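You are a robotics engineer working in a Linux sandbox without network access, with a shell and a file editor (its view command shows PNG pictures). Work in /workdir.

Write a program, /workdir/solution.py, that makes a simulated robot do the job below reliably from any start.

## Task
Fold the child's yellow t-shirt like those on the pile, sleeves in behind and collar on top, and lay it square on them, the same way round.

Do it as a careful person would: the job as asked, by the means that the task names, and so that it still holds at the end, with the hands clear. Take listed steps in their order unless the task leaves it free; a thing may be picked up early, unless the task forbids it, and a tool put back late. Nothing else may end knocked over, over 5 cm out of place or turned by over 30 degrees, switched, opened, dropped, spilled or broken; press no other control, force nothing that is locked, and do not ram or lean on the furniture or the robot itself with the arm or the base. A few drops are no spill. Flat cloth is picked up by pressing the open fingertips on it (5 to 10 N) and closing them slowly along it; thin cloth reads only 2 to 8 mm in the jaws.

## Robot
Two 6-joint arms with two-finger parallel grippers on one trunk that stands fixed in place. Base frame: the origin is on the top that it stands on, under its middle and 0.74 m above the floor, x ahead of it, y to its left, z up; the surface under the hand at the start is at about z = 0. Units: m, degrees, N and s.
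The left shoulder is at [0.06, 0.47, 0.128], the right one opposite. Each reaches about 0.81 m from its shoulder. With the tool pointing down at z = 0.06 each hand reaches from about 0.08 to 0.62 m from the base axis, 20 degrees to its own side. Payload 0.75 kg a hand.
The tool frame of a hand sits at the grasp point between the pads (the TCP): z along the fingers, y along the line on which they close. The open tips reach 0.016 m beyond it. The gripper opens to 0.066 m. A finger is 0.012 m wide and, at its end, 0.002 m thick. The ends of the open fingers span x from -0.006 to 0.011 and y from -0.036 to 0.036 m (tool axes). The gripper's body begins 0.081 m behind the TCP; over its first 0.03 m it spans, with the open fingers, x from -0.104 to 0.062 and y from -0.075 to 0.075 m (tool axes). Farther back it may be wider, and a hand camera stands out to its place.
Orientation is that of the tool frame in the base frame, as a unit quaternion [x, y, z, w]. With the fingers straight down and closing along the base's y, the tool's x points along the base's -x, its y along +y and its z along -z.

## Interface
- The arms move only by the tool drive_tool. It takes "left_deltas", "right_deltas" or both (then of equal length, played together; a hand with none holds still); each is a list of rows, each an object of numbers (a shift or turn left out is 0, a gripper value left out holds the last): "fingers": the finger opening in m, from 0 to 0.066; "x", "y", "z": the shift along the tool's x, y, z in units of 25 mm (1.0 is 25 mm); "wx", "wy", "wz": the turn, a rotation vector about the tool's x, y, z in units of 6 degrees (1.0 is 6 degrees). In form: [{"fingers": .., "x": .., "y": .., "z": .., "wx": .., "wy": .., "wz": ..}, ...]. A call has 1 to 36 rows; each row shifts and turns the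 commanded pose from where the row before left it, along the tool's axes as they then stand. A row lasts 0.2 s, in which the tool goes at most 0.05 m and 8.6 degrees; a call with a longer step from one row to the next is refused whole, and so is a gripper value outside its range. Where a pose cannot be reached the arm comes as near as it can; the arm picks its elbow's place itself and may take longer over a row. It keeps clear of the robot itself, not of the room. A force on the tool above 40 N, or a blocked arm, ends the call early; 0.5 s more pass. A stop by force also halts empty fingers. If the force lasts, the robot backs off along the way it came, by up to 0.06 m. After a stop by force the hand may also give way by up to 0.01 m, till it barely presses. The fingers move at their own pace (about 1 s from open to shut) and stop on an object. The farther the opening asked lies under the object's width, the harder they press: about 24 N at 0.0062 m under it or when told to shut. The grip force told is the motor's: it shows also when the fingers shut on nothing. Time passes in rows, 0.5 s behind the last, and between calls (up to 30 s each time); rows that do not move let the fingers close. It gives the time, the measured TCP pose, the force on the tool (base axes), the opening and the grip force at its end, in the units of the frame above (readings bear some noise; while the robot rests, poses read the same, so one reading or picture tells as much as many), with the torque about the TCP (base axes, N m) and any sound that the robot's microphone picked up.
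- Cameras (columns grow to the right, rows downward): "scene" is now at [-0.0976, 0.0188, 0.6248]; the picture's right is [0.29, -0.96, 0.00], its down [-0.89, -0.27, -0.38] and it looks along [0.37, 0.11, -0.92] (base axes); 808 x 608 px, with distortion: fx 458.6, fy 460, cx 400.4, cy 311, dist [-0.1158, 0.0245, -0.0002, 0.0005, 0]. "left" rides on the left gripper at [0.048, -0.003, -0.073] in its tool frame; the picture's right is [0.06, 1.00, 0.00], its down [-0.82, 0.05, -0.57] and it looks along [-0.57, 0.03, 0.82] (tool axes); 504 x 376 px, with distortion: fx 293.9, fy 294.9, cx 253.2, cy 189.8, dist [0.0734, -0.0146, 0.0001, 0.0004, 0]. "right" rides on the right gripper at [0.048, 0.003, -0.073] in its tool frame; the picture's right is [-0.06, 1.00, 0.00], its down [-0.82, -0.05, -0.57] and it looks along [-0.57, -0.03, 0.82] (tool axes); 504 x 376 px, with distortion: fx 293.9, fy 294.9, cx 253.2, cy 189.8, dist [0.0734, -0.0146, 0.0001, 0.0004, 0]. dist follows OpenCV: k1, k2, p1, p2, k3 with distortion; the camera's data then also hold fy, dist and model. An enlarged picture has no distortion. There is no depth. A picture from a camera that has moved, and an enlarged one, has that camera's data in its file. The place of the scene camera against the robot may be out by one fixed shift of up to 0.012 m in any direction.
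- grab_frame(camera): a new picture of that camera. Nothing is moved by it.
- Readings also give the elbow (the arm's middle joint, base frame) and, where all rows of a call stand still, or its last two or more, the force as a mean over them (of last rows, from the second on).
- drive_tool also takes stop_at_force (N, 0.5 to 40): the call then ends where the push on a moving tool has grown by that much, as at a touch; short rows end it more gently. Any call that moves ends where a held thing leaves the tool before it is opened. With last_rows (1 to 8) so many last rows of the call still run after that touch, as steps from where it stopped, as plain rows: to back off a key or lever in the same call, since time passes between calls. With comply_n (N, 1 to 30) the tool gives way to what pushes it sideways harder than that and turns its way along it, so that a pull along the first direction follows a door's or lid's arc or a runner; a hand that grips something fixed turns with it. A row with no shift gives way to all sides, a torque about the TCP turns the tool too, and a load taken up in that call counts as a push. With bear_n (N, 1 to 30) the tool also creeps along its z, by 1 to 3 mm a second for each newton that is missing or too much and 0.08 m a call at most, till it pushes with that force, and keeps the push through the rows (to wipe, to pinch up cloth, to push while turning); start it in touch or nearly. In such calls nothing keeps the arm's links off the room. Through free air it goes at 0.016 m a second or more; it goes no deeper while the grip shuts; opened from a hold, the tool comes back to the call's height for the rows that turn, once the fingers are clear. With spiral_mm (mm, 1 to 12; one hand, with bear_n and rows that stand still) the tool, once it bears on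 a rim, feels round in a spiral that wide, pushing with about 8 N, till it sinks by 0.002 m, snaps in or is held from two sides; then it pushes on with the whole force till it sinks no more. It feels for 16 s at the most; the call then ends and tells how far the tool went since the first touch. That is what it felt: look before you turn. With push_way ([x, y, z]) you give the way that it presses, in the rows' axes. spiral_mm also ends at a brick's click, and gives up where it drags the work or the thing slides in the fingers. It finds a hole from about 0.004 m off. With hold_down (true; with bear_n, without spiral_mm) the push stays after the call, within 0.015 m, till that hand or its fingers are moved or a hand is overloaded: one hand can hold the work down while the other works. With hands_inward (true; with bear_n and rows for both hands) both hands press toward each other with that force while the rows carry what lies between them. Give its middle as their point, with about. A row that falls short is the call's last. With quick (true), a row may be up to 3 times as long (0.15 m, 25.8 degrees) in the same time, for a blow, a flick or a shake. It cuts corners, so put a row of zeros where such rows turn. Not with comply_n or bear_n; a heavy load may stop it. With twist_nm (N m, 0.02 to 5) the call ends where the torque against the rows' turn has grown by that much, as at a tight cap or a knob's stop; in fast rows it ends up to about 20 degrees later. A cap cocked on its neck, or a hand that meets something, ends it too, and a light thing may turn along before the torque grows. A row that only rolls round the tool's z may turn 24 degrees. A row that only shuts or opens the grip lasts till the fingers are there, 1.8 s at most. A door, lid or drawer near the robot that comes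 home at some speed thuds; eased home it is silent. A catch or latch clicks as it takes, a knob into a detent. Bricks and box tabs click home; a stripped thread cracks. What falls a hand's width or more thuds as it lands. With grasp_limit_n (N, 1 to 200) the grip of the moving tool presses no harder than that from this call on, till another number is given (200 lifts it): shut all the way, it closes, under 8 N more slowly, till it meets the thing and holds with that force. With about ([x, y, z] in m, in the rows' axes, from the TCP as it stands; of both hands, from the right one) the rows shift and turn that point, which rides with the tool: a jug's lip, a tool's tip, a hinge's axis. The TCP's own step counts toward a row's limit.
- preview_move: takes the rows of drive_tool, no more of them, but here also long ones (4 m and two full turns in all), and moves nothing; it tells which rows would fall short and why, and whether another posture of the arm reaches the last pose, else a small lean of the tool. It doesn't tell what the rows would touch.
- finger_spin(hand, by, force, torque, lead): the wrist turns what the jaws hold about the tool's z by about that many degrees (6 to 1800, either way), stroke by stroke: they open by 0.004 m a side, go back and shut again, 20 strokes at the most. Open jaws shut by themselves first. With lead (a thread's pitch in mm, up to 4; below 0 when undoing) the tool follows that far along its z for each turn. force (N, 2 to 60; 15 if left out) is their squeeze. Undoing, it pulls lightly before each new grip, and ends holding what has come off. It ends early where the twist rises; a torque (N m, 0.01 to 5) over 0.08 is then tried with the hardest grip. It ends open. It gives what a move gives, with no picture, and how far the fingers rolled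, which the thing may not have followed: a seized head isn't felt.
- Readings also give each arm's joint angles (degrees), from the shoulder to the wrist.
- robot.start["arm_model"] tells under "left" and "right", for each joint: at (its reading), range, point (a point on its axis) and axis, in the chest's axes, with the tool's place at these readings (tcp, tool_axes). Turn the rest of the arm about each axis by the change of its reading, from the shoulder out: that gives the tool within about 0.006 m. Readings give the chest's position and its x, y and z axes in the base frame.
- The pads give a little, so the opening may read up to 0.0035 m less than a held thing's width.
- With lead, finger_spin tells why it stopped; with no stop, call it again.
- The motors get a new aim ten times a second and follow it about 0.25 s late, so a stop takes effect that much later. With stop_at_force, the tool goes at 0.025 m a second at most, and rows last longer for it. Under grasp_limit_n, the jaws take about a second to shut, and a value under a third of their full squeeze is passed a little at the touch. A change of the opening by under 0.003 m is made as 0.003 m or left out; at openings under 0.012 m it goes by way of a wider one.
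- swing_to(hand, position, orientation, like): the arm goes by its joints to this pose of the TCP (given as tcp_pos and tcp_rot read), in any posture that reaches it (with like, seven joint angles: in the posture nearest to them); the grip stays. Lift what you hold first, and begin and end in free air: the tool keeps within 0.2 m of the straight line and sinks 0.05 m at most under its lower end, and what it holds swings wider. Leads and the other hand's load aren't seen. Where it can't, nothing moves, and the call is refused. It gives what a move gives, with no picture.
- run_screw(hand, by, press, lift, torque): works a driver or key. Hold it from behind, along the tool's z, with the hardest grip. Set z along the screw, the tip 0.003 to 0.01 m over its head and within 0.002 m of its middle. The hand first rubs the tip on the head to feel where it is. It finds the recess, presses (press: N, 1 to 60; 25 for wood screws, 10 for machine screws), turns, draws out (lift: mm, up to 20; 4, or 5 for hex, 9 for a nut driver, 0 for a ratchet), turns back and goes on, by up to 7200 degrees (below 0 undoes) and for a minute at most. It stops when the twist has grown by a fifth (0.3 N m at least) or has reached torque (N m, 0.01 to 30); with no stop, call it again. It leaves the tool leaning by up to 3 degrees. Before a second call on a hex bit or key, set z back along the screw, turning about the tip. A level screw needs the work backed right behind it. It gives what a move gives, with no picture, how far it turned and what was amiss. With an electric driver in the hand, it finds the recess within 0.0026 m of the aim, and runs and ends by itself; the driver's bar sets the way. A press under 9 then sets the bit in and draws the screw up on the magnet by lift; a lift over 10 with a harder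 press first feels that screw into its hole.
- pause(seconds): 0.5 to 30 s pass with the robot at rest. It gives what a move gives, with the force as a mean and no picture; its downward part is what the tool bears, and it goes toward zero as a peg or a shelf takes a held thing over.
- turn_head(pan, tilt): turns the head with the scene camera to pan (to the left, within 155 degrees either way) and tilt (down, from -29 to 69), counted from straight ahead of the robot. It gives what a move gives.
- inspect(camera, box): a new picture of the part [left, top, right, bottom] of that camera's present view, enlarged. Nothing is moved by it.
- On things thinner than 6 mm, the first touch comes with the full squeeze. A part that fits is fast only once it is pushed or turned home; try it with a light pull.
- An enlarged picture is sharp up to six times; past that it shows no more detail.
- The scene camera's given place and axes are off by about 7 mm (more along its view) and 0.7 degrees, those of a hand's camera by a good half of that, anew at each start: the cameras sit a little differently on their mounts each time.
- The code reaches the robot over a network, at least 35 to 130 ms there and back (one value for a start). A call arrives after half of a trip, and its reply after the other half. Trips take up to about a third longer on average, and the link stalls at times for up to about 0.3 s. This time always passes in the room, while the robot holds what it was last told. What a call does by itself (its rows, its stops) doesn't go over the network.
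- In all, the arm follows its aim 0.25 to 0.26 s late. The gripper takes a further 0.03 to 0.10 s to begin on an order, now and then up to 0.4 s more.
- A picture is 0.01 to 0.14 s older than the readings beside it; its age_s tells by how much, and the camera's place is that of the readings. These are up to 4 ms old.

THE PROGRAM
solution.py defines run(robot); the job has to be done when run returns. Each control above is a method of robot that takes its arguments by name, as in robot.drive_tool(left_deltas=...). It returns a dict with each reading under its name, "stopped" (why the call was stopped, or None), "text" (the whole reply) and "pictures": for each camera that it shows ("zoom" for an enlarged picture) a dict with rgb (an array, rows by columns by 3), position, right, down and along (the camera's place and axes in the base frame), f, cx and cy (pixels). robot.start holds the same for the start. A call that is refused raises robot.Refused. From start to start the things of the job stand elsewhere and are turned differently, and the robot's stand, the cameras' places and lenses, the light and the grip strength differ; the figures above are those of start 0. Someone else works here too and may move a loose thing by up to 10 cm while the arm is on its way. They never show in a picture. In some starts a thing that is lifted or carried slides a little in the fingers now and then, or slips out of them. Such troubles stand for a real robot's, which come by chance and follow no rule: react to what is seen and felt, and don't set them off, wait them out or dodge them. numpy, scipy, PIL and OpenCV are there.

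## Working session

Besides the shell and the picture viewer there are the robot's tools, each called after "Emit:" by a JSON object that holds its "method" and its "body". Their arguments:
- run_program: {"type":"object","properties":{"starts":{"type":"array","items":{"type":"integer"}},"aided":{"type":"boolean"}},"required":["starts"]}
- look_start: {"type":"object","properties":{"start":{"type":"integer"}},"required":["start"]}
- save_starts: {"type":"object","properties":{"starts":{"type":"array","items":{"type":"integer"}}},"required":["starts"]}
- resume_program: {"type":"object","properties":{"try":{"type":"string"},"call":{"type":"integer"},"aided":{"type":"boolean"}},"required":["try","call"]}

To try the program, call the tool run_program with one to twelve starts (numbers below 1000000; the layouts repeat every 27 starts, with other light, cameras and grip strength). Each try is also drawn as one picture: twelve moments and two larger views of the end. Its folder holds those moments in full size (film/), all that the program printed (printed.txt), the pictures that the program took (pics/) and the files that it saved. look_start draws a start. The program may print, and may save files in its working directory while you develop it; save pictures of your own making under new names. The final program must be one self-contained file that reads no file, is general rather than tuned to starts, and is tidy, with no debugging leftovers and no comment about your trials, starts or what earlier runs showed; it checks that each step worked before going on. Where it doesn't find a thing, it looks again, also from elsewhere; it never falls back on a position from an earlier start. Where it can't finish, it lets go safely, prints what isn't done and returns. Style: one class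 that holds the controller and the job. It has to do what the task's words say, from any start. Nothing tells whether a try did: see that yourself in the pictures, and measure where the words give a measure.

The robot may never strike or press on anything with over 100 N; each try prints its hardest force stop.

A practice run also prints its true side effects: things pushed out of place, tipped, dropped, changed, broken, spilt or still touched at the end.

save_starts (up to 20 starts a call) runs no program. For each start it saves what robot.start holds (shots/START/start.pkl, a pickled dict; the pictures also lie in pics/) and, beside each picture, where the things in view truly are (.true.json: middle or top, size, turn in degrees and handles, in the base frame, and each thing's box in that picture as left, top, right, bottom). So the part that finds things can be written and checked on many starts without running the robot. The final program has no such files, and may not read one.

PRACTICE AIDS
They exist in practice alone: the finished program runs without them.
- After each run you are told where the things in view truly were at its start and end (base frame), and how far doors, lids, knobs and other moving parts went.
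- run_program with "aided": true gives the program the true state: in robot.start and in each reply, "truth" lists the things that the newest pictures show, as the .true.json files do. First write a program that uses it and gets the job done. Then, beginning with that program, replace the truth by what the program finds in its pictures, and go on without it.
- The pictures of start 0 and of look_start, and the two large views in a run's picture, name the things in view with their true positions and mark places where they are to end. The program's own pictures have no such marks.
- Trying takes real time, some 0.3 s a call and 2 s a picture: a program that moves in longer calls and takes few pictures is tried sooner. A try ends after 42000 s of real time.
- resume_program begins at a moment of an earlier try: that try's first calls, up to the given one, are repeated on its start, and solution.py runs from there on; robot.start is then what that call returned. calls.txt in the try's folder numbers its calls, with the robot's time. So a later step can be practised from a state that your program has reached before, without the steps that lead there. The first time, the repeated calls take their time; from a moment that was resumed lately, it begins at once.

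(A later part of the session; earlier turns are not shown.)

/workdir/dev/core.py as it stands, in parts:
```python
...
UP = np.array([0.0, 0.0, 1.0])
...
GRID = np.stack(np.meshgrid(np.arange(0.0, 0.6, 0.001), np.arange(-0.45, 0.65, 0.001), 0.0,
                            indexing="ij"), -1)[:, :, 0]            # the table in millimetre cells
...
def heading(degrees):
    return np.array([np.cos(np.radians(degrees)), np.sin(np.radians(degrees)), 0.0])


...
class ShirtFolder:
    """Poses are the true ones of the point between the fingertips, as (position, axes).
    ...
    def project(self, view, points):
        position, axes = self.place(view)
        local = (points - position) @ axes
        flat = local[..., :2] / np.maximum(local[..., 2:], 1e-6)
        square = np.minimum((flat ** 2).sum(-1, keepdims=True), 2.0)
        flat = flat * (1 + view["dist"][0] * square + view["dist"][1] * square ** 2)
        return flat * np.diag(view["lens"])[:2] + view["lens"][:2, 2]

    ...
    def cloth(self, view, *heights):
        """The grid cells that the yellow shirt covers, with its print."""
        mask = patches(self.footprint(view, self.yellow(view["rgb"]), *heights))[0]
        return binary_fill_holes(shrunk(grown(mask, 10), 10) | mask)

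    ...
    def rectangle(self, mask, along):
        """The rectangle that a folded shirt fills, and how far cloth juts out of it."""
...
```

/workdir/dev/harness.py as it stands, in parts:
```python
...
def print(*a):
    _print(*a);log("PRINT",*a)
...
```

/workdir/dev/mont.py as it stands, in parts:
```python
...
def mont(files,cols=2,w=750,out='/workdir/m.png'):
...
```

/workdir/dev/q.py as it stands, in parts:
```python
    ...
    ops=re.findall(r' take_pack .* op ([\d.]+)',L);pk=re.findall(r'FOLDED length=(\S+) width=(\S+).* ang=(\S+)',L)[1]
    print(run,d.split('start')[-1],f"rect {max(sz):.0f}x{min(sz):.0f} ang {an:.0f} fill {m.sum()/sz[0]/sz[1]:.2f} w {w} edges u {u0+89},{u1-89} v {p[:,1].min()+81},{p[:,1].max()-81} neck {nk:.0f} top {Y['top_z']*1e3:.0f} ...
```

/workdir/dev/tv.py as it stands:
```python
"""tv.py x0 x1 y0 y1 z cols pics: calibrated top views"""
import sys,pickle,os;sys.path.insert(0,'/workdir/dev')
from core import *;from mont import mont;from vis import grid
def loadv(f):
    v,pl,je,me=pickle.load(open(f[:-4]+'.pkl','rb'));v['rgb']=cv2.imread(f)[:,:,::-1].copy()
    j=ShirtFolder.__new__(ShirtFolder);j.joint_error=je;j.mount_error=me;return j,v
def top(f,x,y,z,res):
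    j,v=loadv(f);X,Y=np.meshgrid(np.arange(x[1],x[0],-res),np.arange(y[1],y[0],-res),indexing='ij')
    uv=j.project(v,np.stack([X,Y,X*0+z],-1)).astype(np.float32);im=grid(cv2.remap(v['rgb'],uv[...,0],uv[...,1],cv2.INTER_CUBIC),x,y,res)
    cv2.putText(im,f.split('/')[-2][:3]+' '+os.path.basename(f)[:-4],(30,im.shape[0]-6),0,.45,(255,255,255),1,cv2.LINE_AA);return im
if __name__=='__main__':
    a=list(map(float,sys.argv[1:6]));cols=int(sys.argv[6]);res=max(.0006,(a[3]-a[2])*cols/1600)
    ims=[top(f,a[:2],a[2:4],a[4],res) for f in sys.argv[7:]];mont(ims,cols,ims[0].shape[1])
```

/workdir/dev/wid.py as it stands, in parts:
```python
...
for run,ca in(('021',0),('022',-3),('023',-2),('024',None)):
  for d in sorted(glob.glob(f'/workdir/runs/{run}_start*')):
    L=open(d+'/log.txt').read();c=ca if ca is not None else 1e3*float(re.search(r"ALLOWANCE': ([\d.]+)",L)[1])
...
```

Emit:
{"method": "run_program", "body": {"starts": [405,406,407,408,409,410,411,412,413,414,415,416]}}

```text
start 405: the program ran to its end; ended at 194 s after 145 calls; force stops 0; side effects: none; picture: runs/026_start405/film.png
truly, at the start (base frame, m): yellow t-shirt middle [0.241, 0.02, 0.002], its own corners (two of the hem, then the upper outer ends) [[0.424, 0.155, 0.002], [0.423, -0.114, 0.005], [0.154, -0.189, 0.003], [0.154, 0.229, 0.003]], the middle of its top edge [0.081, 0.02, 0.002], 100% lying open; folded pink t-shirt middle [0.295, 0.366, 0.03], turned 113.0 degrees; folded teal t-shirt middle [0.295, 0.369, 0.01], turned 110.0 degrees
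truly, at the end (base frame, m): yellow t-shirt middle [0.308, 0.361, 0.056], its own corners (two of the hem, then the upper outer ends) [[0.24, 0.284, 0.042], [0.202, 0.376, 0.042], [0.307, 0.327, 0.054], [0.283, 0.393, 0.056]], the middle of its top edge [0.23, 0.319, 0.064], 27% lying open; folded pink t-shirt middle [0.295, 0.366, 0.03], turned 113.0 degrees; folded teal t-shirt middle [0.295, 0.369, 0.01], turned 110.0 degrees
The shirt lies folded on the pile.

start 406: the program ran to its end; ended at 188 s after 144 calls; force stops 0; side effects: none; picture: runs/026_start406/film.png
truly, at the start (base frame, m): yellow t-shirt middle [0.241, 0.02, 0.002], its own corners (two of the hem, then the upper outer ends) [[0.423, 0.155, 0.002], [0.424, -0.114, 0.005], [0.154, -0.189, 0.003], [0.153, 0.229, 0.003]], the middle of its top edge [0.081, 0.02, 0.002], 100% lying open; folded pink t-shirt middle [0.255, 0.354, 0.03], turned 64.0 degrees; folded teal t-shirt middle [0.262, 0.363, 0.01], turned 62.0 degrees
truly, at the end (base frame, m): yellow t-shirt middle [0.267, 0.348, 0.057], its own corners (two of the hem, then the upper outer ends) [[0.17, 0.358, 0.042], [0.212, 0.435, 0.042], [0.245, 0.318, 0.062], [0.27, 0.395, 0.059]], the middle of its top edge [0.187, 0.385, 0.046], 26% lying open; folded pink t-shirt middle [0.255, 0.354, 0.03], turned 64.0 degrees; folded teal t-shirt middle [0.262, 0.363, 0.01], turned 62.0 degrees
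The shirt lies folded on the pile.

start 407: the program ran to its end; ended at 187 s after 146 calls; force stops 0; side effects: none; picture: runs/026_start407/film.png
truly, at the start (base frame, m): yellow t-shirt middle [0.241, 0.02, 0.002], its own corners (two of the hem, then the upper outer ends) [[0.423, 0.155, 0.002], [0.424, -0.114, 0.005], [0.154, -0.189, 0.003], [0.153, 0.229, 0.003]], the middle of its top edge [0.081, 0.02, 0.002], 100% lying open; folded pink t-shirt middle [0.312, 0.305, 0.03], turned 93.0 degrees; folded teal t-shirt middle [0.313, 0.313, 0.01], turned 91.0 degrees
truly, at the end (base frame, m): yellow t-shirt middle [0.321, 0.306, 0.055], its own corners (two of the hem, then the upper outer ends) [[0.238, 0.271, 0.042], [0.231, 0.385, 0.05], [0.308, 0.273, 0.061], [0.308, 0.346, 0.05]], the middle of its top edge [0.235, 0.304, 0.042], 30% lying open; folded pink t-shirt middle [0.312, 0.305, 0.03], turned 93.0 degrees; folded teal t-shirt middle [0.313, 0.313, 0.01], turned 91.0 degrees
The shirt lies folded on the pile.

start 408: the program ran to its end; ended at 188 s after 146 calls; force stops 0; side effects: none; picture: runs/026_start408/film.png
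truly, at the start (base frame, m): yellow t-shirt middle [0.241, 0.02, 0.002], its own corners (two of the hem, then the upper outer ends) [[0.423, 0.155, 0.002], [0.424, -0.114, 0.005], [0.154, -0.189, 0.003], [0.153, 0.229, 0.003]], the middle of its top edge [0.081, 0.02, 0.002], 100% lying open; folded pink t-shirt middle [0.28, 0.391, 0.03], turned 115.0 degrees; folded teal t-shirt middle [0.279, 0.394, 0.01], turned 112.0 degrees
truly, at the end (base frame, m): yellow t-shirt middle [0.292, 0.386, 0.057], its own corners (two of the hem, then the upper outer ends) [[0.239, 0.329, 0.05], [0.222, 0.383, 0.042], [0.284, 0.35, 0.057], [0.259, 0.419, 0.064]], the middle of its top edge [0.213, 0.344, 0.042], 28% lying open; folded pink t-shirt middle [0.28, 0.391, 0.03], turned 115.0 degrees; folded teal t-shirt middle [0.279, 0.394, 0.01], turned 112.0 degrees
The shirt lies folded on the pile.

start 409: the program ran to its end; ended at 188 s after 137 calls; force stops 0; side effects: none; picture: runs/026_start409/film.png
truly, at the start (base frame, m): yellow t-shirt middle [0.241, 0.02, 0.002], its own corners (two of the hem, then the upper outer ends) [[0.424, 0.155, 0.002], [0.423, -0.114, 0.005], [0.154, -0.189, 0.003], [0.154, 0.229, 0.003]], the middle of its top edge [0.081, 0.02, 0.002], 100% lying open; folded pink t-shirt middle [0.275, 0.416, 0.03], turned 65.0 degrees; folded teal t-shirt middle [0.282, 0.425, 0.01], turned 62.0 degrees
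truly, at the end (base frame, m): yellow t-shirt middle [0.287, 0.406, 0.054], its own corners (two of the hem, then the upper outer ends) [[0.181, 0.37, 0.024], [0.258, 0.525, 0.036], [0.265, 0.381, 0.049], [0.297, 0.442, 0.051]], the middle of its top edge [0.208, 0.449, 0.052], 31% lying open; folded pink t-shirt middle [0.275, 0.416, 0.03], turned 65.0 degrees; folded teal t-shirt middle [0.282, 0.425, 0.01], turned 62.0 degrees
The shirt lies folded on the pile.

start 410: the program ran to its end; ended at 206 s after 153 calls; force stops 0; side effects: none; picture: runs/026_start410/film.png
truly, at the start (base frame, m): yellow t-shirt middle [0.241, 0.02, 0.002], its own corners (two of the hem, then the upper outer ends) [[0.424, 0.155, 0.002], [0.423, -0.114, 0.005], [0.154, -0.189, 0.003], [0.154, 0.229, 0.003]], the middle of its top edge [0.081, 0.02, 0.002], 100% lying open; folded pink t-shirt middle [0.247, 0.363, 0.03], turned 126.0 degrees; folded teal t-shirt middle [0.246, 0.374, 0.01], turned 123.0 degrees
truly, at the end (base frame, m): yellow t-shirt middle [0.266, 0.359, 0.054], its own corners (two of the hem, then the upper outer ends) [[0.241, 0.259, 0.015], [0.172, 0.356, 0.042], [0.278, 0.323, 0.047], [0.225, 0.386, 0.065]], the middle of its top edge [0.193, 0.31, 0.042], 29% lying open; folded pink t-shirt middle [0.247, 0.363, 0.03], turned 126.0 degrees; folded teal t-shirt middle [0.246, 0.374, 0.01], turned 123.0 degrees
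The shirt lies folded on the pile.

start 411: the program ran to its end; ended at 175 s after 134 calls; force stops 0; side effects: none; picture: runs/026_start411/film.png
truly, at the start (base frame, m): yellow t-shirt middle [0.241, 0.02, 0.002], its own corners (two of the hem, then the upper outer ends) [[0.423, 0.155, 0.002], [0.424, -0.114, 0.005], [0.154, -0.189, 0.003], [0.153, 0.229, 0.003]], the middle of its top edge [0.081, 0.02, 0.002], 100% lying open; folded pink t-shirt middle [0.298, 0.396, 0.03], turned 106.0 degrees; folded teal t-shirt middle [0.298, 0.399, 0.01], turned 103.0 degrees
truly, at the end (base frame, m): yellow t-shirt middle [0.309, 0.394, 0.056], its own corners (two of the hem, then the upper outer ends) [[0.225, 0.336, 0.042], [0.233, 0.419, 0.046], [0.308, 0.352, 0.059], [0.294, 0.439, 0.071]], the middle of its top edge [0.221, 0.38, 0.046], 26% lying open; folded pink t-shirt middle [0.298, 0.396, 0.03], turned 106.0 degrees; folded teal t-shirt middle [0.298, 0.399, 0.01], turned 103.0 degrees
The shirt lies folded on the pile.

start 412: the program ran to its end; ended at 179 s after 138 calls; force stops 0; side effects: none; picture: runs/026_start412/film.png
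truly, at the start (base frame, m): yellow t-shirt middle [0.241, 0.02, 0.002], its own corners (two of the hem, then the upper outer ends) [[0.423, 0.155, 0.002], [0.424, -0.114, 0.005], [0.154, -0.189, 0.003], [0.153, 0.229, 0.003]], the middle of its top edge [0.081, 0.02, 0.002], 100% lying open; folded pink t-shirt middle [0.306, 0.344, 0.03], turned 112.0 degrees; folded teal t-shirt middle [0.306, 0.347, 0.01], turned 109.0 degrees
truly, at the end (base frame, m): yellow t-shirt middle [0.312, 0.352, 0.057], its own corners (two of the hem, then the upper outer ends) [[0.244, 0.294, 0.042], [0.224, 0.369, 0.042], [0.312, 0.315, 0.058], [0.294, 0.393, 0.066]], the middle of its top edge [0.231, 0.33, 0.042], 26% lying open; folded pink t-shirt middle [0.306, 0.344, 0.03], turned 112.0 degrees; folded teal t-shirt middle [0.306, 0.347, 0.01], turned 109.0 degrees
The shirt lies folded on the pile.

start 413: the program ran to its end; ended at 186 s after 138 calls; force stops 0; side effects: none; picture: runs/026_start413/film.png
truly, at the start (base frame, m): yellow t-shirt middle [0.241, 0.02, 0.002], its own corners (two of the hem, then the upper outer ends) [[0.424, 0.155, 0.002], [0.423, -0.114, 0.005], [0.154, -0.189, 0.003], [0.154, 0.229, 0.003]], the middle of its top edge [0.081, 0.02, 0.002], 100% lying open; folded pink t-shirt middle [0.237, 0.358, 0.03], turned 66.0 degrees; folded teal t-shirt middle [0.244, 0.368, 0.01], turned 64.0 degrees
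truly, at the end (base frame, m): yellow t-shirt middle [0.26, 0.345, 0.058], its own corners (two of the hem, then the upper outer ends) [[0.161, 0.346, 0.048], [0.189, 0.391, 0.05], [0.248, 0.311, 0.061], [0.261, 0.389, 0.068]], the middle of its top edge [0.178, 0.38, 0.058], 25% lying open; folded pink t-shirt middle [0.237, 0.358, 0.03], turned 66.0 degrees; folded teal t-shirt middle [0.244, 0.368, 0.01], turned 64.0 degrees
The shirt lies folded on the pile.

start 414: the program ran to its end; ended at 186 s after 144 calls; force stops 0; side effects: none; picture: runs/026_start414/film.png
truly, at the start (base frame, m): yellow t-shirt middle [0.241, 0.02, 0.002], its own corners (two of the hem, then the upper outer ends) [[0.423, 0.155, 0.002], [0.424, -0.114, 0.005], [0.154, -0.189, 0.003], [0.153, 0.229, 0.003]], the middle of its top edge [0.081, 0.02, 0.002], 100% lying open; folded pink t-shirt middle [0.264, 0.353, 0.03], turned 60.0 degrees; folded teal t-shirt middle [0.272, 0.359, 0.01], turned 58.0 degrees
truly, at the end (base frame, m): yellow t-shirt middle [0.269, 0.348, 0.057], its own corners (two of the hem, then the upper outer ends) [[0.197, 0.36, 0.042], [0.208, 0.421, 0.044], [0.242, 0.307, 0.056], [0.285, 0.393, 0.057]], the middle of its top edge [0.192, 0.399, 0.056], 25% lying open; folded pink t-shirt middle [0.264, 0.353, 0.03], turned 60.0 degrees; folded teal t-shirt middle [0.272, 0.359, 0.01], turned 58.0 degrees
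The shirt lies folded on the pile.

start 415: the program ran to its end; ended at 184 s after 141 calls; force stops 0; side effects: none; picture: runs/026_start415/film.png
truly, at the start (base frame, m): yellow t-shirt middle [0.241, 0.02, 0.002], its own corners (two of the hem, then the upper outer ends) [[0.423, 0.155, 0.002], [0.424, -0.114, 0.005], [0.154, -0.189, 0.003], [0.153, 0.229, 0.003]], the middle of its top edge [0.081, 0.02, 0.002], 100% lying open; folded pink t-shirt middle [0.279, 0.386, 0.03], turned 71.0 degrees; folded teal t-shirt middle [0.285, 0.399, 0.01], turned 68.0 degrees
truly, at the end (base frame, m): yellow t-shirt middle [0.289, 0.385, 0.057], its own corners (two of the hem, then the upper outer ends) [[0.184, 0.39, 0.046], [0.237, 0.448, 0.043], [0.276, 0.349, 0.063], [0.286, 0.426, 0.068]], the middle of its top edge [0.201, 0.41, 0.051], 27% lying open; folded pink t-shirt middle [0.279, 0.386, 0.03], turned 71.0 degrees; folded teal t-shirt middle [0.285, 0.399, 0.01], turned 68.0 degrees
The shirt lies folded on the pile.

start 416: the program ran to its end; ended at 194 s after 145 calls; force stops 0; side effects: none; picture: runs/026_start416/film.png
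truly, at the start (base frame, m): yellow t-shirt middle [0.241, 0.02, 0.002], its own corners (two of the hem, then the upper outer ends) [[0.424, 0.155, 0.002], [0.423, -0.114, 0.005], [0.154, -0.189, 0.003], [0.154, 0.229, 0.003]], the middle of its top edge [0.081, 0.02, 0.002], 100% lying open; folded pink t-shirt middle [0.259, 0.346, 0.03], turned 111.0 degrees; folded teal t-shirt middle [0.259, 0.35, 0.01], turned 108.0 degrees
truly, at the end (base frame, m): yellow t-shirt middle [0.269, 0.347, 0.056], its own corners (two of the hem, then the upper outer ends) [[0.2, 0.277, 0.042], [0.184, 0.361, 0.051], [0.274, 0.312, 0.058], [0.24, 0.366, 0.054]], the middle of its top edge [0.182, 0.314, 0.055], 27% lying open; folded pink t-shirt middle [0.259, 0.346, 0.03], turned 111.0 degrees; folded teal t-shirt middle [0.259, 0.35, 0.01], turned 108.0 degrees
The shirt lies folded on the pile.
```

```bash
cd /workdir; ls runs/026_start409 runs/026_start409/film; ls runs/026_start409/pics | tail -8; cat dev/mont.py; cat runs/026_start409/pics/$(ls runs/026_start409/pics | grep json | tail -1)
```

```text
runs/026_start409:
calls.txt
film
film.png
pics
printed.txt
solution.py

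runs/026_start409/film:
00_0s.png
01_21s.png
02_41s.png
03_51s.png
04_63s.png
05_88s.png
06_94s.png
07_114s.png
08_125s.png
09_146s.png
10_161s.png
11_188s.png
148_zoom.json
148_zoom.png
150_zoom.json
150_zoom.png
156_scene.json
156_scene.png
158_left.json
158_left.png
import sys,cv2,numpy as np,os
def mont(files,cols=2,w=750,out='/workdir/m.png'):
    ims=[]
    for f in files:
        im=cv2.imread(f) if isinstance(f,str) else f
        im=cv2.resize(im,(w,int(w*im.shape[0]/im.shape[1])),interpolation=cv2.INTER_AREA if im.shape[1]>w else cv2.INTER_CUBIC)
        if isinstance(f,str): cv2.putText(im,os.path.basename(f)[:-4],(4,16),0,.5,(255,255,255),1,cv2.LINE_AA)
        ims.append(im)
    h=max(i.shape[0] for i in ims)
    ims=[np.pad(i,((0,h-i.shape[0]),(0,0),(0,0))) for i in ims]
    while len(ims)%cols: ims.append(ims[0]*0)
    cv2.imwrite(out,np.vstack([np.hstack(ims[i:i+cols]) for i in range(0,len(ims),cols)]))
if __name__=='__main__': mont(sys.argv[3:],int(sys.argv[1]),int(sys.argv[2]))
{"position": [0.2609, 0.4254, 0.386], "right": [-0.0261, 0.999, -0.0362], "down": [0.9699, 0.034, 0.2413], "along": [0.2423, -0.0287, -0.9698], "f": 293.9, "cx": 253.2, "cy": 189.8, "fy": 294.9, "dist": [0.0734, -0.0146, 0.0001, 0.0004, 0], "model": "radial", "age_s": 0.047}
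```

View /workdir/runs/026_start409/film.png

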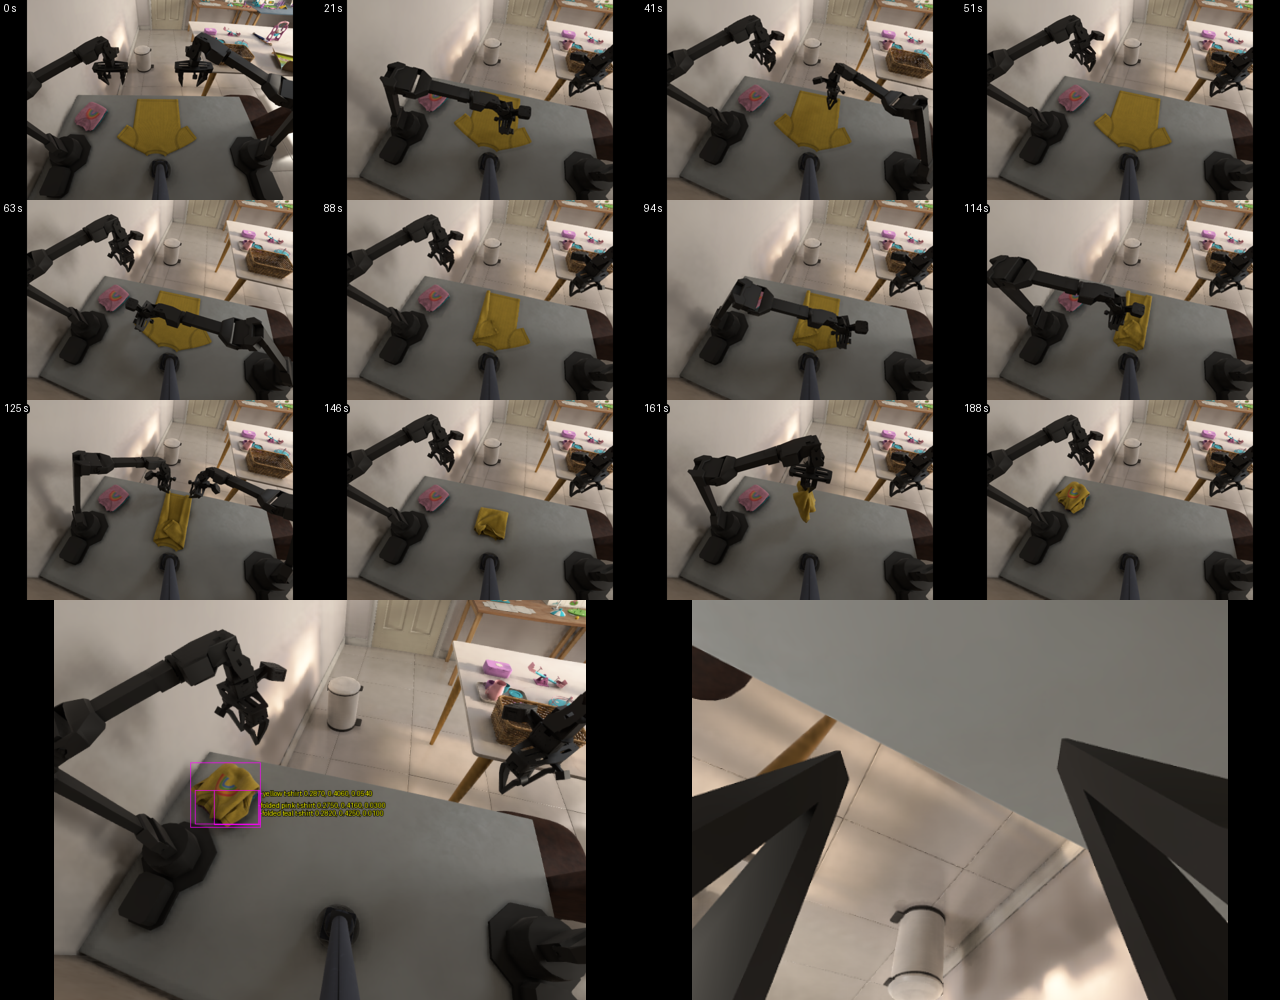

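```bash
cd /workdir; cat > dev/un.py <<'E'
"""un.py run [what]: montage from the program's own pictures (unaided runs)"""
import sys,glob,json,os;sys.path.insert(0,'/workdir/dev')
from core import *;from mont import mont
run=sys.argv[1];what=sys.argv[2] if sys.argv[2:] else 'over'
D=sorted(glob.glob(f'/workdir/runs/{run}_start*'),key=lambda d:int(d.split('start')[-1]))
def load(f):
    s=json.load(open(f[:-4]+'.json'));rgb=cv2.imread(f)[:,:,::-1].copy()
    lens=np.array([[s["f"],0,s["cx"]],[0,s.get("fy",s["f"]),s["cy"]],[0,0,1]]);ax=Rotation.from_matrix(np.transpose([s["right"],s["down"],s["along"]])).as_matrix()
    return dict(camera='scene',rgb=rgb,lens=lens,dist=np.array(s.get('dist',np.zeros(5)),float),given=(np.array(s['position']),ax),hinges=None)
j=ShirtFolder.__new__(ShirtFolder);j.mount_error=dict(scene=np.zeros(6));ims=[]
for d in D:
    n=d.split('start')[-1]
    if what=='over':
        f=sorted(glob.glob(d+'/pics/*_left.png'))[-1];v=load(f);m=j.cloth(v,.057)
        (cx,cy),sz,an=cv2.minAreaRect(GRID[m][:,:2].astype(np.float32));an=(an+45)%90-45
        A=heading(an);B=np.cross(UP,A);res=.0007;N=380;g=(N/2-np.arange(N))*res;P=np.array([cx,cy,.057])+g[:,None,None]*A+g[None,:,None]*B
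        uv=j.project(v,P).astype(np.float32);im=cv2.remap(np.ascontiguousarray(v['rgb'][:,:,::-1]),uv[...,0],uv[...,1],cv2.INTER_CUBIC)
        cv2.rectangle(im,(int(N/2-.0815/res),int(N/2-.089/res)),(int(N/2+.0815/res),int(N/2+.089/res)),(255,0,0))
        L,W=np.ptp(GRID[m]@A)*1e3,np.ptp(GRID[m]@B)*1e3;t=f"{n} {L:.0f}x{W:.0f} fill {m.sum()/L/W:.2f}";print(t,f'ang {an:.0f}')
    else:
        f=sorted(glob.glob(d+'/pics/*_zoom.png'))[int(what)];im=cv2.resize(cv2.imread(f),(400,300),interpolation=cv2.INTER_AREA);t=n
    cv2.putText(im,t,(4,16),0,.55,(255,255,255),1,cv2.LINE_AA);ims.append(im)
mont(ims,4,ims[0].shape[1],'/workdir/m_un.png')
E
python3 dev/un.py 026
```

```text
405 181x162 fill 0.88 ang 28
406 185x151 fill 0.88 ang -26
407 183x173 fill 0.88 ang -1
408 181x155 fill 0.89 ang 27
409 180x184 fill 0.83 ang -34
410 182x157 fill 0.87 ang 33
411 179x154 fill 0.88 ang 8
412 179x159 fill 0.85 ang 24
413 185x150 fill 0.83 ang -15
414 182x150 fill 0.86 ang -26
415 179x154 fill 0.87 ang -18
416 179x157 fill 0.86 ang 18
```

View /workdir/m_un.png

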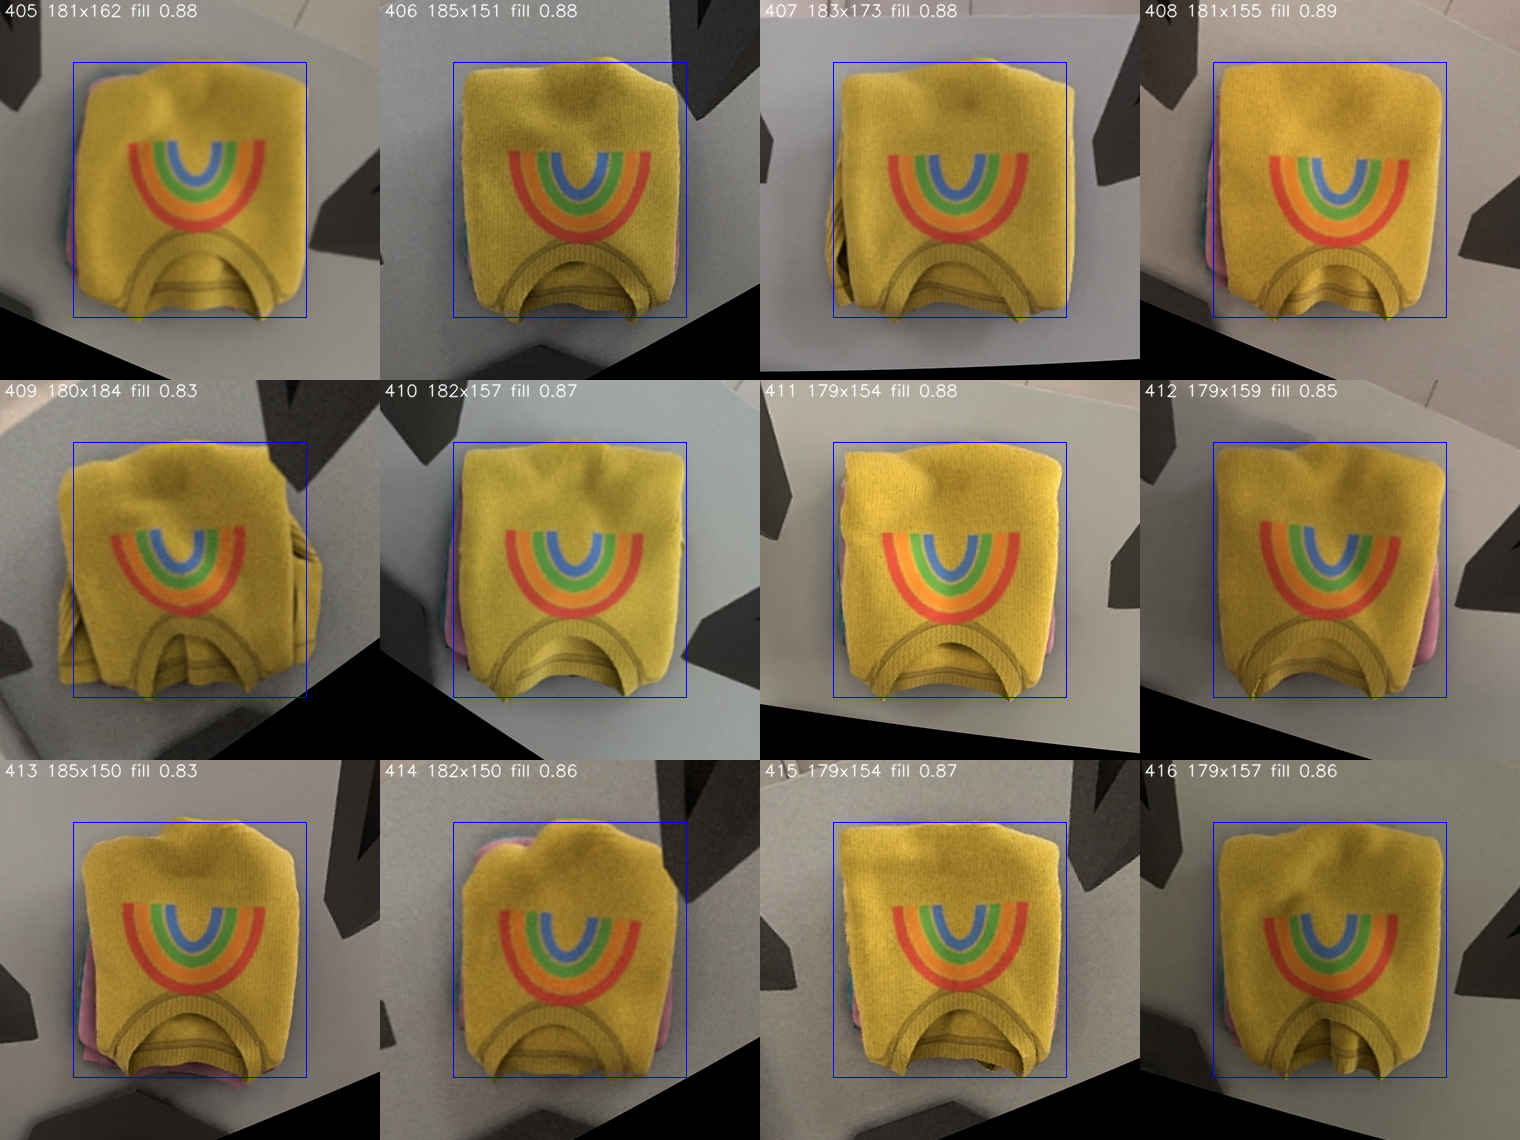

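```bash
cd /workdir; for s in 407 409 410; do ls runs/026_start$s/pics | grep zoom.png | tr '\n' ' '; echo; done; python3 - <<'E'
import glob,sys
sys.path.insert(0,'dev')
from mont import mont
fs=[]
for s in (407,409,410):
    z=sorted(glob.glob(f'runs/026_start{s}/pics/*_zoom.png'))
    import json
    # choose pictures by call distance
    fs+=z[-9:]
mont(fs,9,200,'m.png')
E
```

```text
004_zoom.png 005_zoom.png 049_zoom.png 051_zoom.png 056_zoom.png 068_zoom.png 070_zoom.png 072_zoom.png 084_zoom.png 086_zoom.png 095_zoom.png 097_zoom.png 100_zoom.png 112_zoom.png 114_zoom.png 124_zoom.png 131_zoom.png 133_zoom.png 146_zoom.png 151_zoom.png 153_zoom.png 155_zoom.png 157_zoom.png 
004_zoom.png 005_zoom.png 049_zoom.png 051_zoom.png 057_zoom.png 066_zoom.png 068_zoom.png 081_zoom.png 083_zoom.png 095_zoom.png 097_zoom.png 109_zoom.png 111_zoom.png 121_zoom.png 128_zoom.png 130_zoom.png 141_zoom.png 146_zoom.png 148_zoom.png 150_zoom.png 
004_zoom.png 005_zoom.png 050_zoom.png 052_zoom.png 057_zoom.png 070_zoom.png 072_zoom.png 075_zoom.png 088_zoom.png 090_zoom.png 102_zoom.png 104_zoom.png 106_zoom.png 118_zoom.png 120_zoom.png 131_zoom.png 138_zoom.png 140_zoom.png 154_zoom.png 159_zoom.png 161_zoom.png 163_zoom.png 165_zoom.png 
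```

View /workdir/m.png

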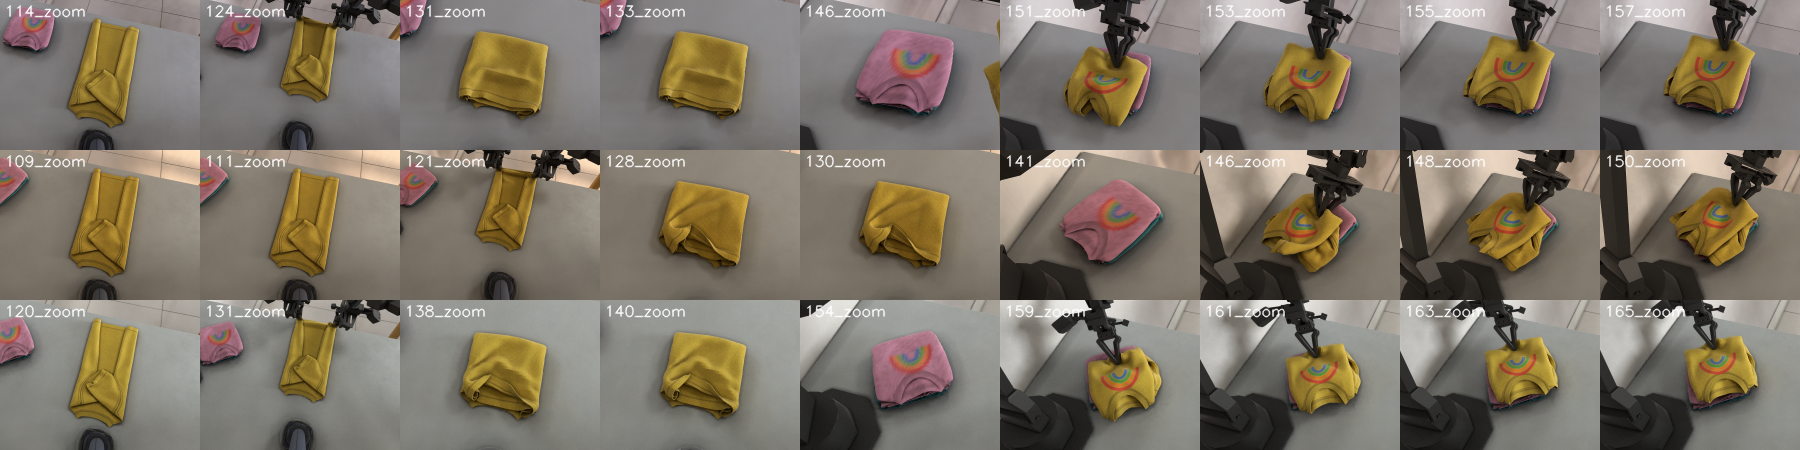

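```bash
cd /workdir; python3 - <<'E'
import glob,sys,re,cv2
sys.path.insert(0,'dev')
from mont import mont
ims=[]
for d in sorted(glob.glob('runs/026_start*')):
    z=sorted(glob.glob(d+'/pics/*_zoom.png'));n=[int(f.split('/')[-1][:3]) for f in z]
    # packet = the second of the pair before the last gap pair
    k=len(n)-1
    while n[k]-n[k-1]<=2: k-=1
    k-=2
    im=cv2.resize(cv2.imread(z[k]),(400,300),interpolation=cv2.INTER_AREA);cv2.putText(im,d[-3:]+' '+str(n[k]),(4,16),0,.55,(255,255,255),1,cv2.LINE_AA);ims.append(im)
mont(ims,4,400,'m.png')
E
grep -n "" runs/026_start409/calls.txt | sed -n 105,130p | cut -c1-200
```

```text
105:105 141.0 s drive_tool
106:106 145.7 s drive_tool
107:107 145.8 s grab_frame
108:108 146.0 s inspect
109:109 146.2 s grab_frame
110:110 146.4 s inspect
111:111 149.2 s drive_tool
112:112 150.4 s drive_tool
113:113 150.5 s grab_frame
114:114 152.1 s drive_tool
115:115 153.6 s drive_tool
116:116 154.4 s drive_tool
117:117 157.3 s drive_tool
118:118 160.7 s drive_tool
119:119 160.8 s grab_frame
120:120 161.4 s inspect
121:121 164.4 s drive_tool
122:122 167.9 s drive_tool
123:123 168.0 s grab_frame
124:124 171.5 s drive_tool
125:125 171.6 s inspect
126:126 173.3 s drive_tool
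127:127 173.5 s inspect
128:128 174.9 s drive_tool
129:129 175.0 s inspect
130:130 176.4 s drive_tool
```

View /workdir/m.png

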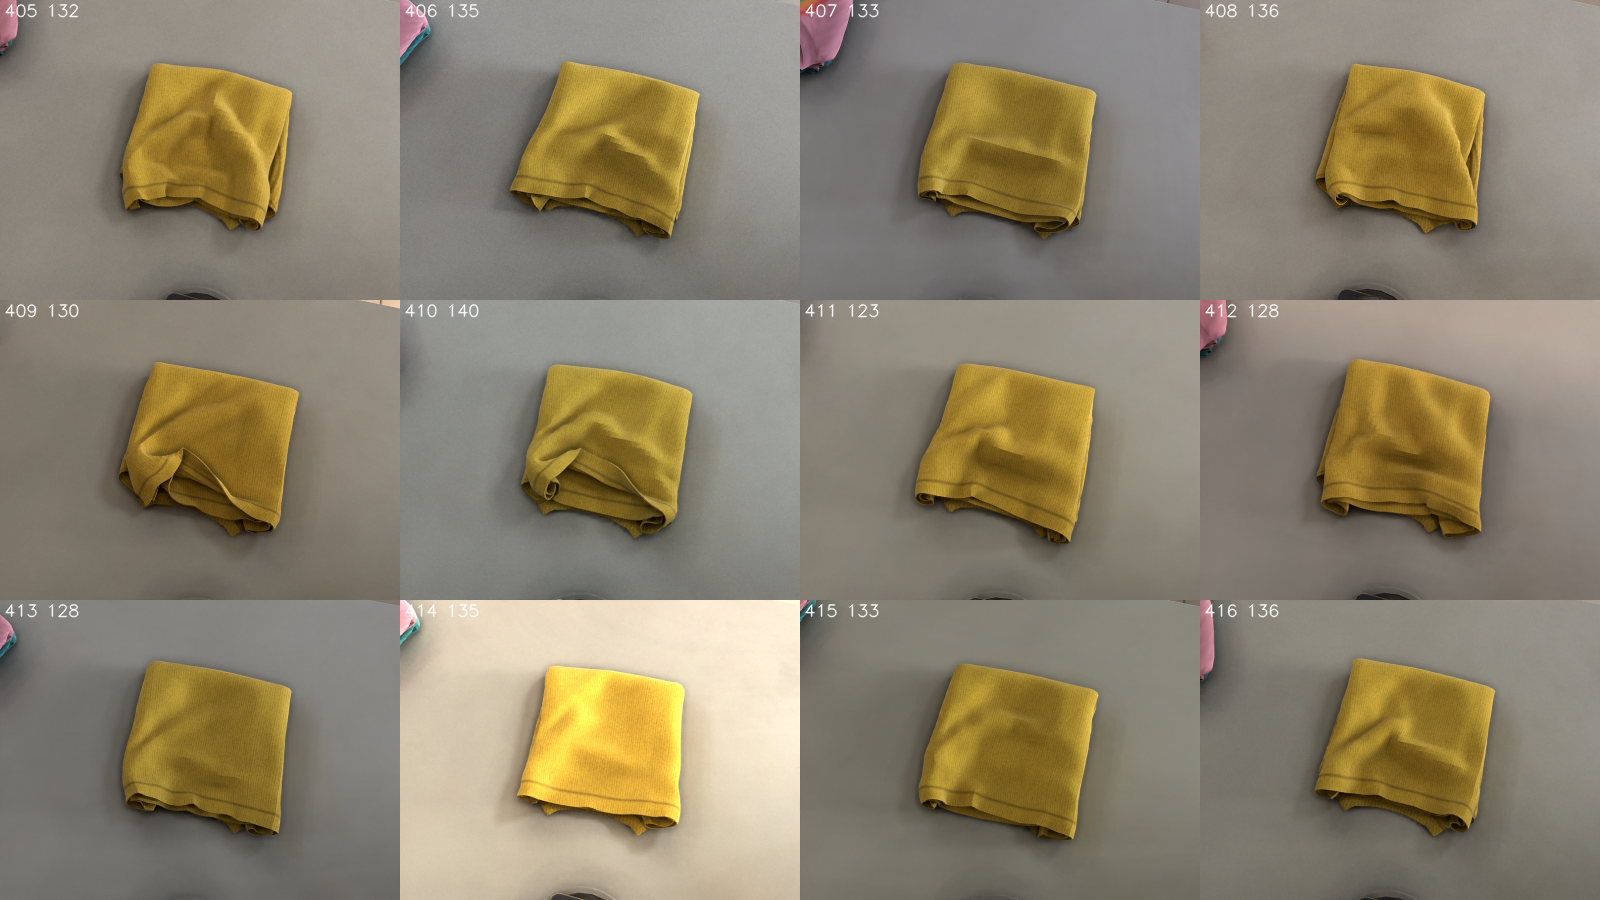

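```bash
cd /workdir; ls dev; ls runs | cut -d_ -f1 | uniq -c | tr '\n' ' '; grep -l "hem" dev/h*.py dev/e*.py 2>/dev/null; grep -h "^V=" dev/h*.py | cut -c1-260; cat dev/base.py; for r in 020 021 022 023 024; do head -qn1 runs/${r}_start*/log.txt | sort | uniq -c; done
```

```text
a1.py
a2.py
a3.py
base.py
bord.py
cal.py
cm.py
core.py
core_016.py
core_017.py
core_018.py
core_022.py
core_023.py
core_024.py
core_025.py
core_old.py
crop.py
e2.py
e3.py
e4.py
e5.py
e6.py
e7.py
e8.py
edit1.py
f1.py
f2.py
f3.py
fit2.pkl
fit2.py
fit3.py
g1.py
h1.py
h10.py
h2.py
h3.py
h4.py
h5.py
h6.py
h7.py
h8.py
h9.py
hang.py
harness.py
hg2.py
job.txt
kin.py
lib.py
mk.py
mk.sh
mont.py
q.py
reg.py
rep.py
side.py
sl.py
st.py
t1.py
t10.py
t11.py
t12.py
t2.py
t3.py
t4.py
t5.py
t6.py
t7.py
t8.py
t9.py
tv.py
un.py
vis.py
wid.npy
wid.py
      1 002       1 003       1 004       1 005       1 006       1 007       1 008       1 009       3 010       3 011       6 012       8 013      10 014      12 015      12 016      12 017      12 018      12 019      12 020      12 021      12 022      12 023      12 024      12 025      12 026 dev/e5.py
dev/edit1.py
V={0:dict(),1:dict(T1=30,OFF=0),2:dict(SCOOP_OPEN=.06),3:dict(WIDER=-.002),4:dict(SCOOP_TILT=40,SCOOP_OPEN=.055),5:dict(STROKE=.019),6:dict(),7:dict(T1=55,OFF=25,END_Z=.012),8:dict(SCOOP_OPEN=.066),9:dict(T1=40,OFF=15,WIDER=.005),10:dict(SCOOP_OPEN=.04),11:dic
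V=[dict(SLEEVE_SLACK=.09,CREASE_ALLOWANCE=0,FLARE=-.012),dict(SLEEVE_SLACK=.09,CREASE_ALLOWANCE=-.002,FLARE=.003),dict(SLEEVE_SLACK=.094,CREASE_ALLOWANCE=0,FLARE=-.027)]
V={0:dict(DX=-.018),1:dict(DX=-.03),2:dict(DX=-.042),3:dict(DX=-.018,OVER=(.03,0)),4:dict(OVER=(.045,0)),5:dict(DX=-.012,OVER=(.01,.04)),6:dict(DX=-.03,BULGE=0),7:dict(DX=-.018,BULGE=.045),8:dict(DX=-.012,ROLL=.009),9:dict(DX=-.012,ROLL=.005),10:dict(DX=-.03,A
V={0:dict(PAT='pat'),1:dict(SPREAD=.012,PAT='spread'),2:dict(INSET=.007,STROKE=.017,PAT='pat'),3:dict(SPREAD=.012,INSET=.007,STROKE=.021,PAT='spread'),
V=[{},dict(INSET=.018,HEM_SHORT=.087),dict(INSET=.023,HEM_SHORT=.092),dict(HEM_Z=.05)]
V=[dict(),dict(ST=20),dict(ST=40),dict(ST=40,SO=.066,SIN=.016),dict(ST=20,SO=.045),dict(ST=30,SO=.05,SIN=.016),dict(ST=10,SO=.04),dict(ST=30,SO=.066,SIN=0.0,SF=5),
V=[dict(SCOOP_OPEN=o,SCOOP_TILT=t,LAND=l) for o,t in((.056,22),(.06,30),(.066,30),(.066,42),(.056,32),(.062,22)) for l in(-.004,-.022)]
V=[dict(RELAY=0),dict(RELAY=1)]
V=[dict(SKEW_GAIN=0.0,DRAG=.022),dict(SKEW_GAIN=0.6,DRAG=.022),dict(SKEW_GAIN=0.0,DRAG=.034),dict(SKEW_GAIN=0.6,DRAG=.034)]
V=[dict(CREASE_ALLOWANCE=.003,FLARE=.015),dict(CREASE_ALLOWANCE=.003,FLARE=.003),dict(CREASE_ALLOWANCE=.006,FLARE=.003)]
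class X(Dev):
    def fold_side(s,hand,h):
        s.checkpoint('open' if hand=='right' else 'one');super().fold_side(hand,h)
    def fold_in_half(s):
        s.checkpoint('two');super().fold_in_half()
    def stack(s):
        s.checkpoint('half');super().stack()
def run(robot):
    import os
    s=X(robot);v=V[int(os.getcwd().split('start')[-1].split('_')[0])%len(V)];log(v);globals().update(v);s.run()
    if s.pile: s.evaluate()
      1 {'SIDE': False, 'SCOOP_OPEN': 0.035, 'SCOOP_TILT': 30}
      1 {'SIDE': False, 'SCOOP_OPEN': 0.06, 'SCOOP_TILT': 10}
      1 {'SIDE': False, 'SCOOP_OPEN': 0.066, 'SCOOP_TILT': 20}
      1 {'SIDE': False, 'SCOOP_OPEN': 0.066, 'SCOOP_TILT': 35}
      1 {'ST': 10, 'SO': 0.04}
      1 {'ST': 20, 'SO': 0.045}
      1 {'ST': 20}
      1 {'ST': 30, 'SO': 0.05, 'SIN': 0.016}
      1 {'ST': 30, 'SO': 0.066, 'SIN': 0.0, 'SF': 5}
      1 {'ST': 40, 'SO': 0.066, 'SIN': 0.016}
      1 {'ST': 40}
      1 {}
      1 {'SCOOP_OPEN': 0.056, 'SCOOP_TILT': 22, 'LAND': -0.004}
      1 {'SCOOP_OPEN': 0.056, 'SCOOP_TILT': 22, 'LAND': -0.022}
      1 {'SCOOP_OPEN': 0.056, 'SCOOP_TILT': 32, 'LAND': -0.004}
      1 {'SCOOP_OPEN': 0.056, 'SCOOP_TILT': 32, 'LAND': -0.022}
      1 {'SCOOP_OPEN': 0.06, 'SCOOP_TILT': 30, 'LAND': -0.004}
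      1 {'SCOOP_OPEN': 0.06, 'SCOOP_TILT': 30, 'LAND': -0.022}
      1 {'SCOOP_OPEN': 0.062, 'SCOOP_TILT': 22, 'LAND': -0.004}
      1 {'SCOOP_OPEN': 0.062, 'SCOOP_TILT': 22, 'LAND': -0.022}
      1 {'SCOOP_OPEN': 0.066, 'SCOOP_TILT': 30, 'LAND': -0.004}
      1 {'SCOOP_OPEN': 0.066, 'SCOOP_TILT': 30, 'LAND': -0.022}
      1 {'SCOOP_OPEN': 0.066, 'SCOOP_TILT': 42, 'LAND': -0.004}
      1 {'SCOOP_OPEN': 0.066, 'SCOOP_TILT': 42, 'LAND': -0.022}
      6 {'RELAY': 0}
      6 {'RELAY': 1}
      3 {'SKEW_GAIN': 0.0, 'DRAG': 0.022}
      3 {'SKEW_GAIN': 0.0, 'DRAG': 0.034}
      3 {'SKEW_GAIN': 0.6, 'DRAG': 0.022}
      3 {'SKEW_GAIN': 0.6, 'DRAG': 0.034}
      4 {'CREASE_ALLOWANCE': 0.003, 'FLARE': 0.003}
      4 {'CREASE_ALLOWANCE': 0.003, 'FLARE': 0.015}
      4 {'CREASE_ALLOWANCE': 0.006, 'FLARE': 0.003}
```

```bash
cd /workdir; for r in 021 022 023 024 025; do python3 dev/rep.py $r pack; cp m_pack.png /tmp/pack_$r.png; done; python3 - <<'E'
import cv2,numpy as np
ims=[cv2.imread(f'/tmp/pack_{r}.png') for r in ('021','022','023','024','025')]
ims=[cv2.resize(i,None,fx=.62,fy=.62,interpolation=cv2.INTER_AREA) for i in ims]
print([i.shape for i in ims])
cv2.imwrite('m.png',np.vstack(ims))
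E
```

```text
[(335, 1004, 3), (335, 1004, 3), (335, 1004, 3), (335, 1004, 3), (335, 1004, 3)]
```

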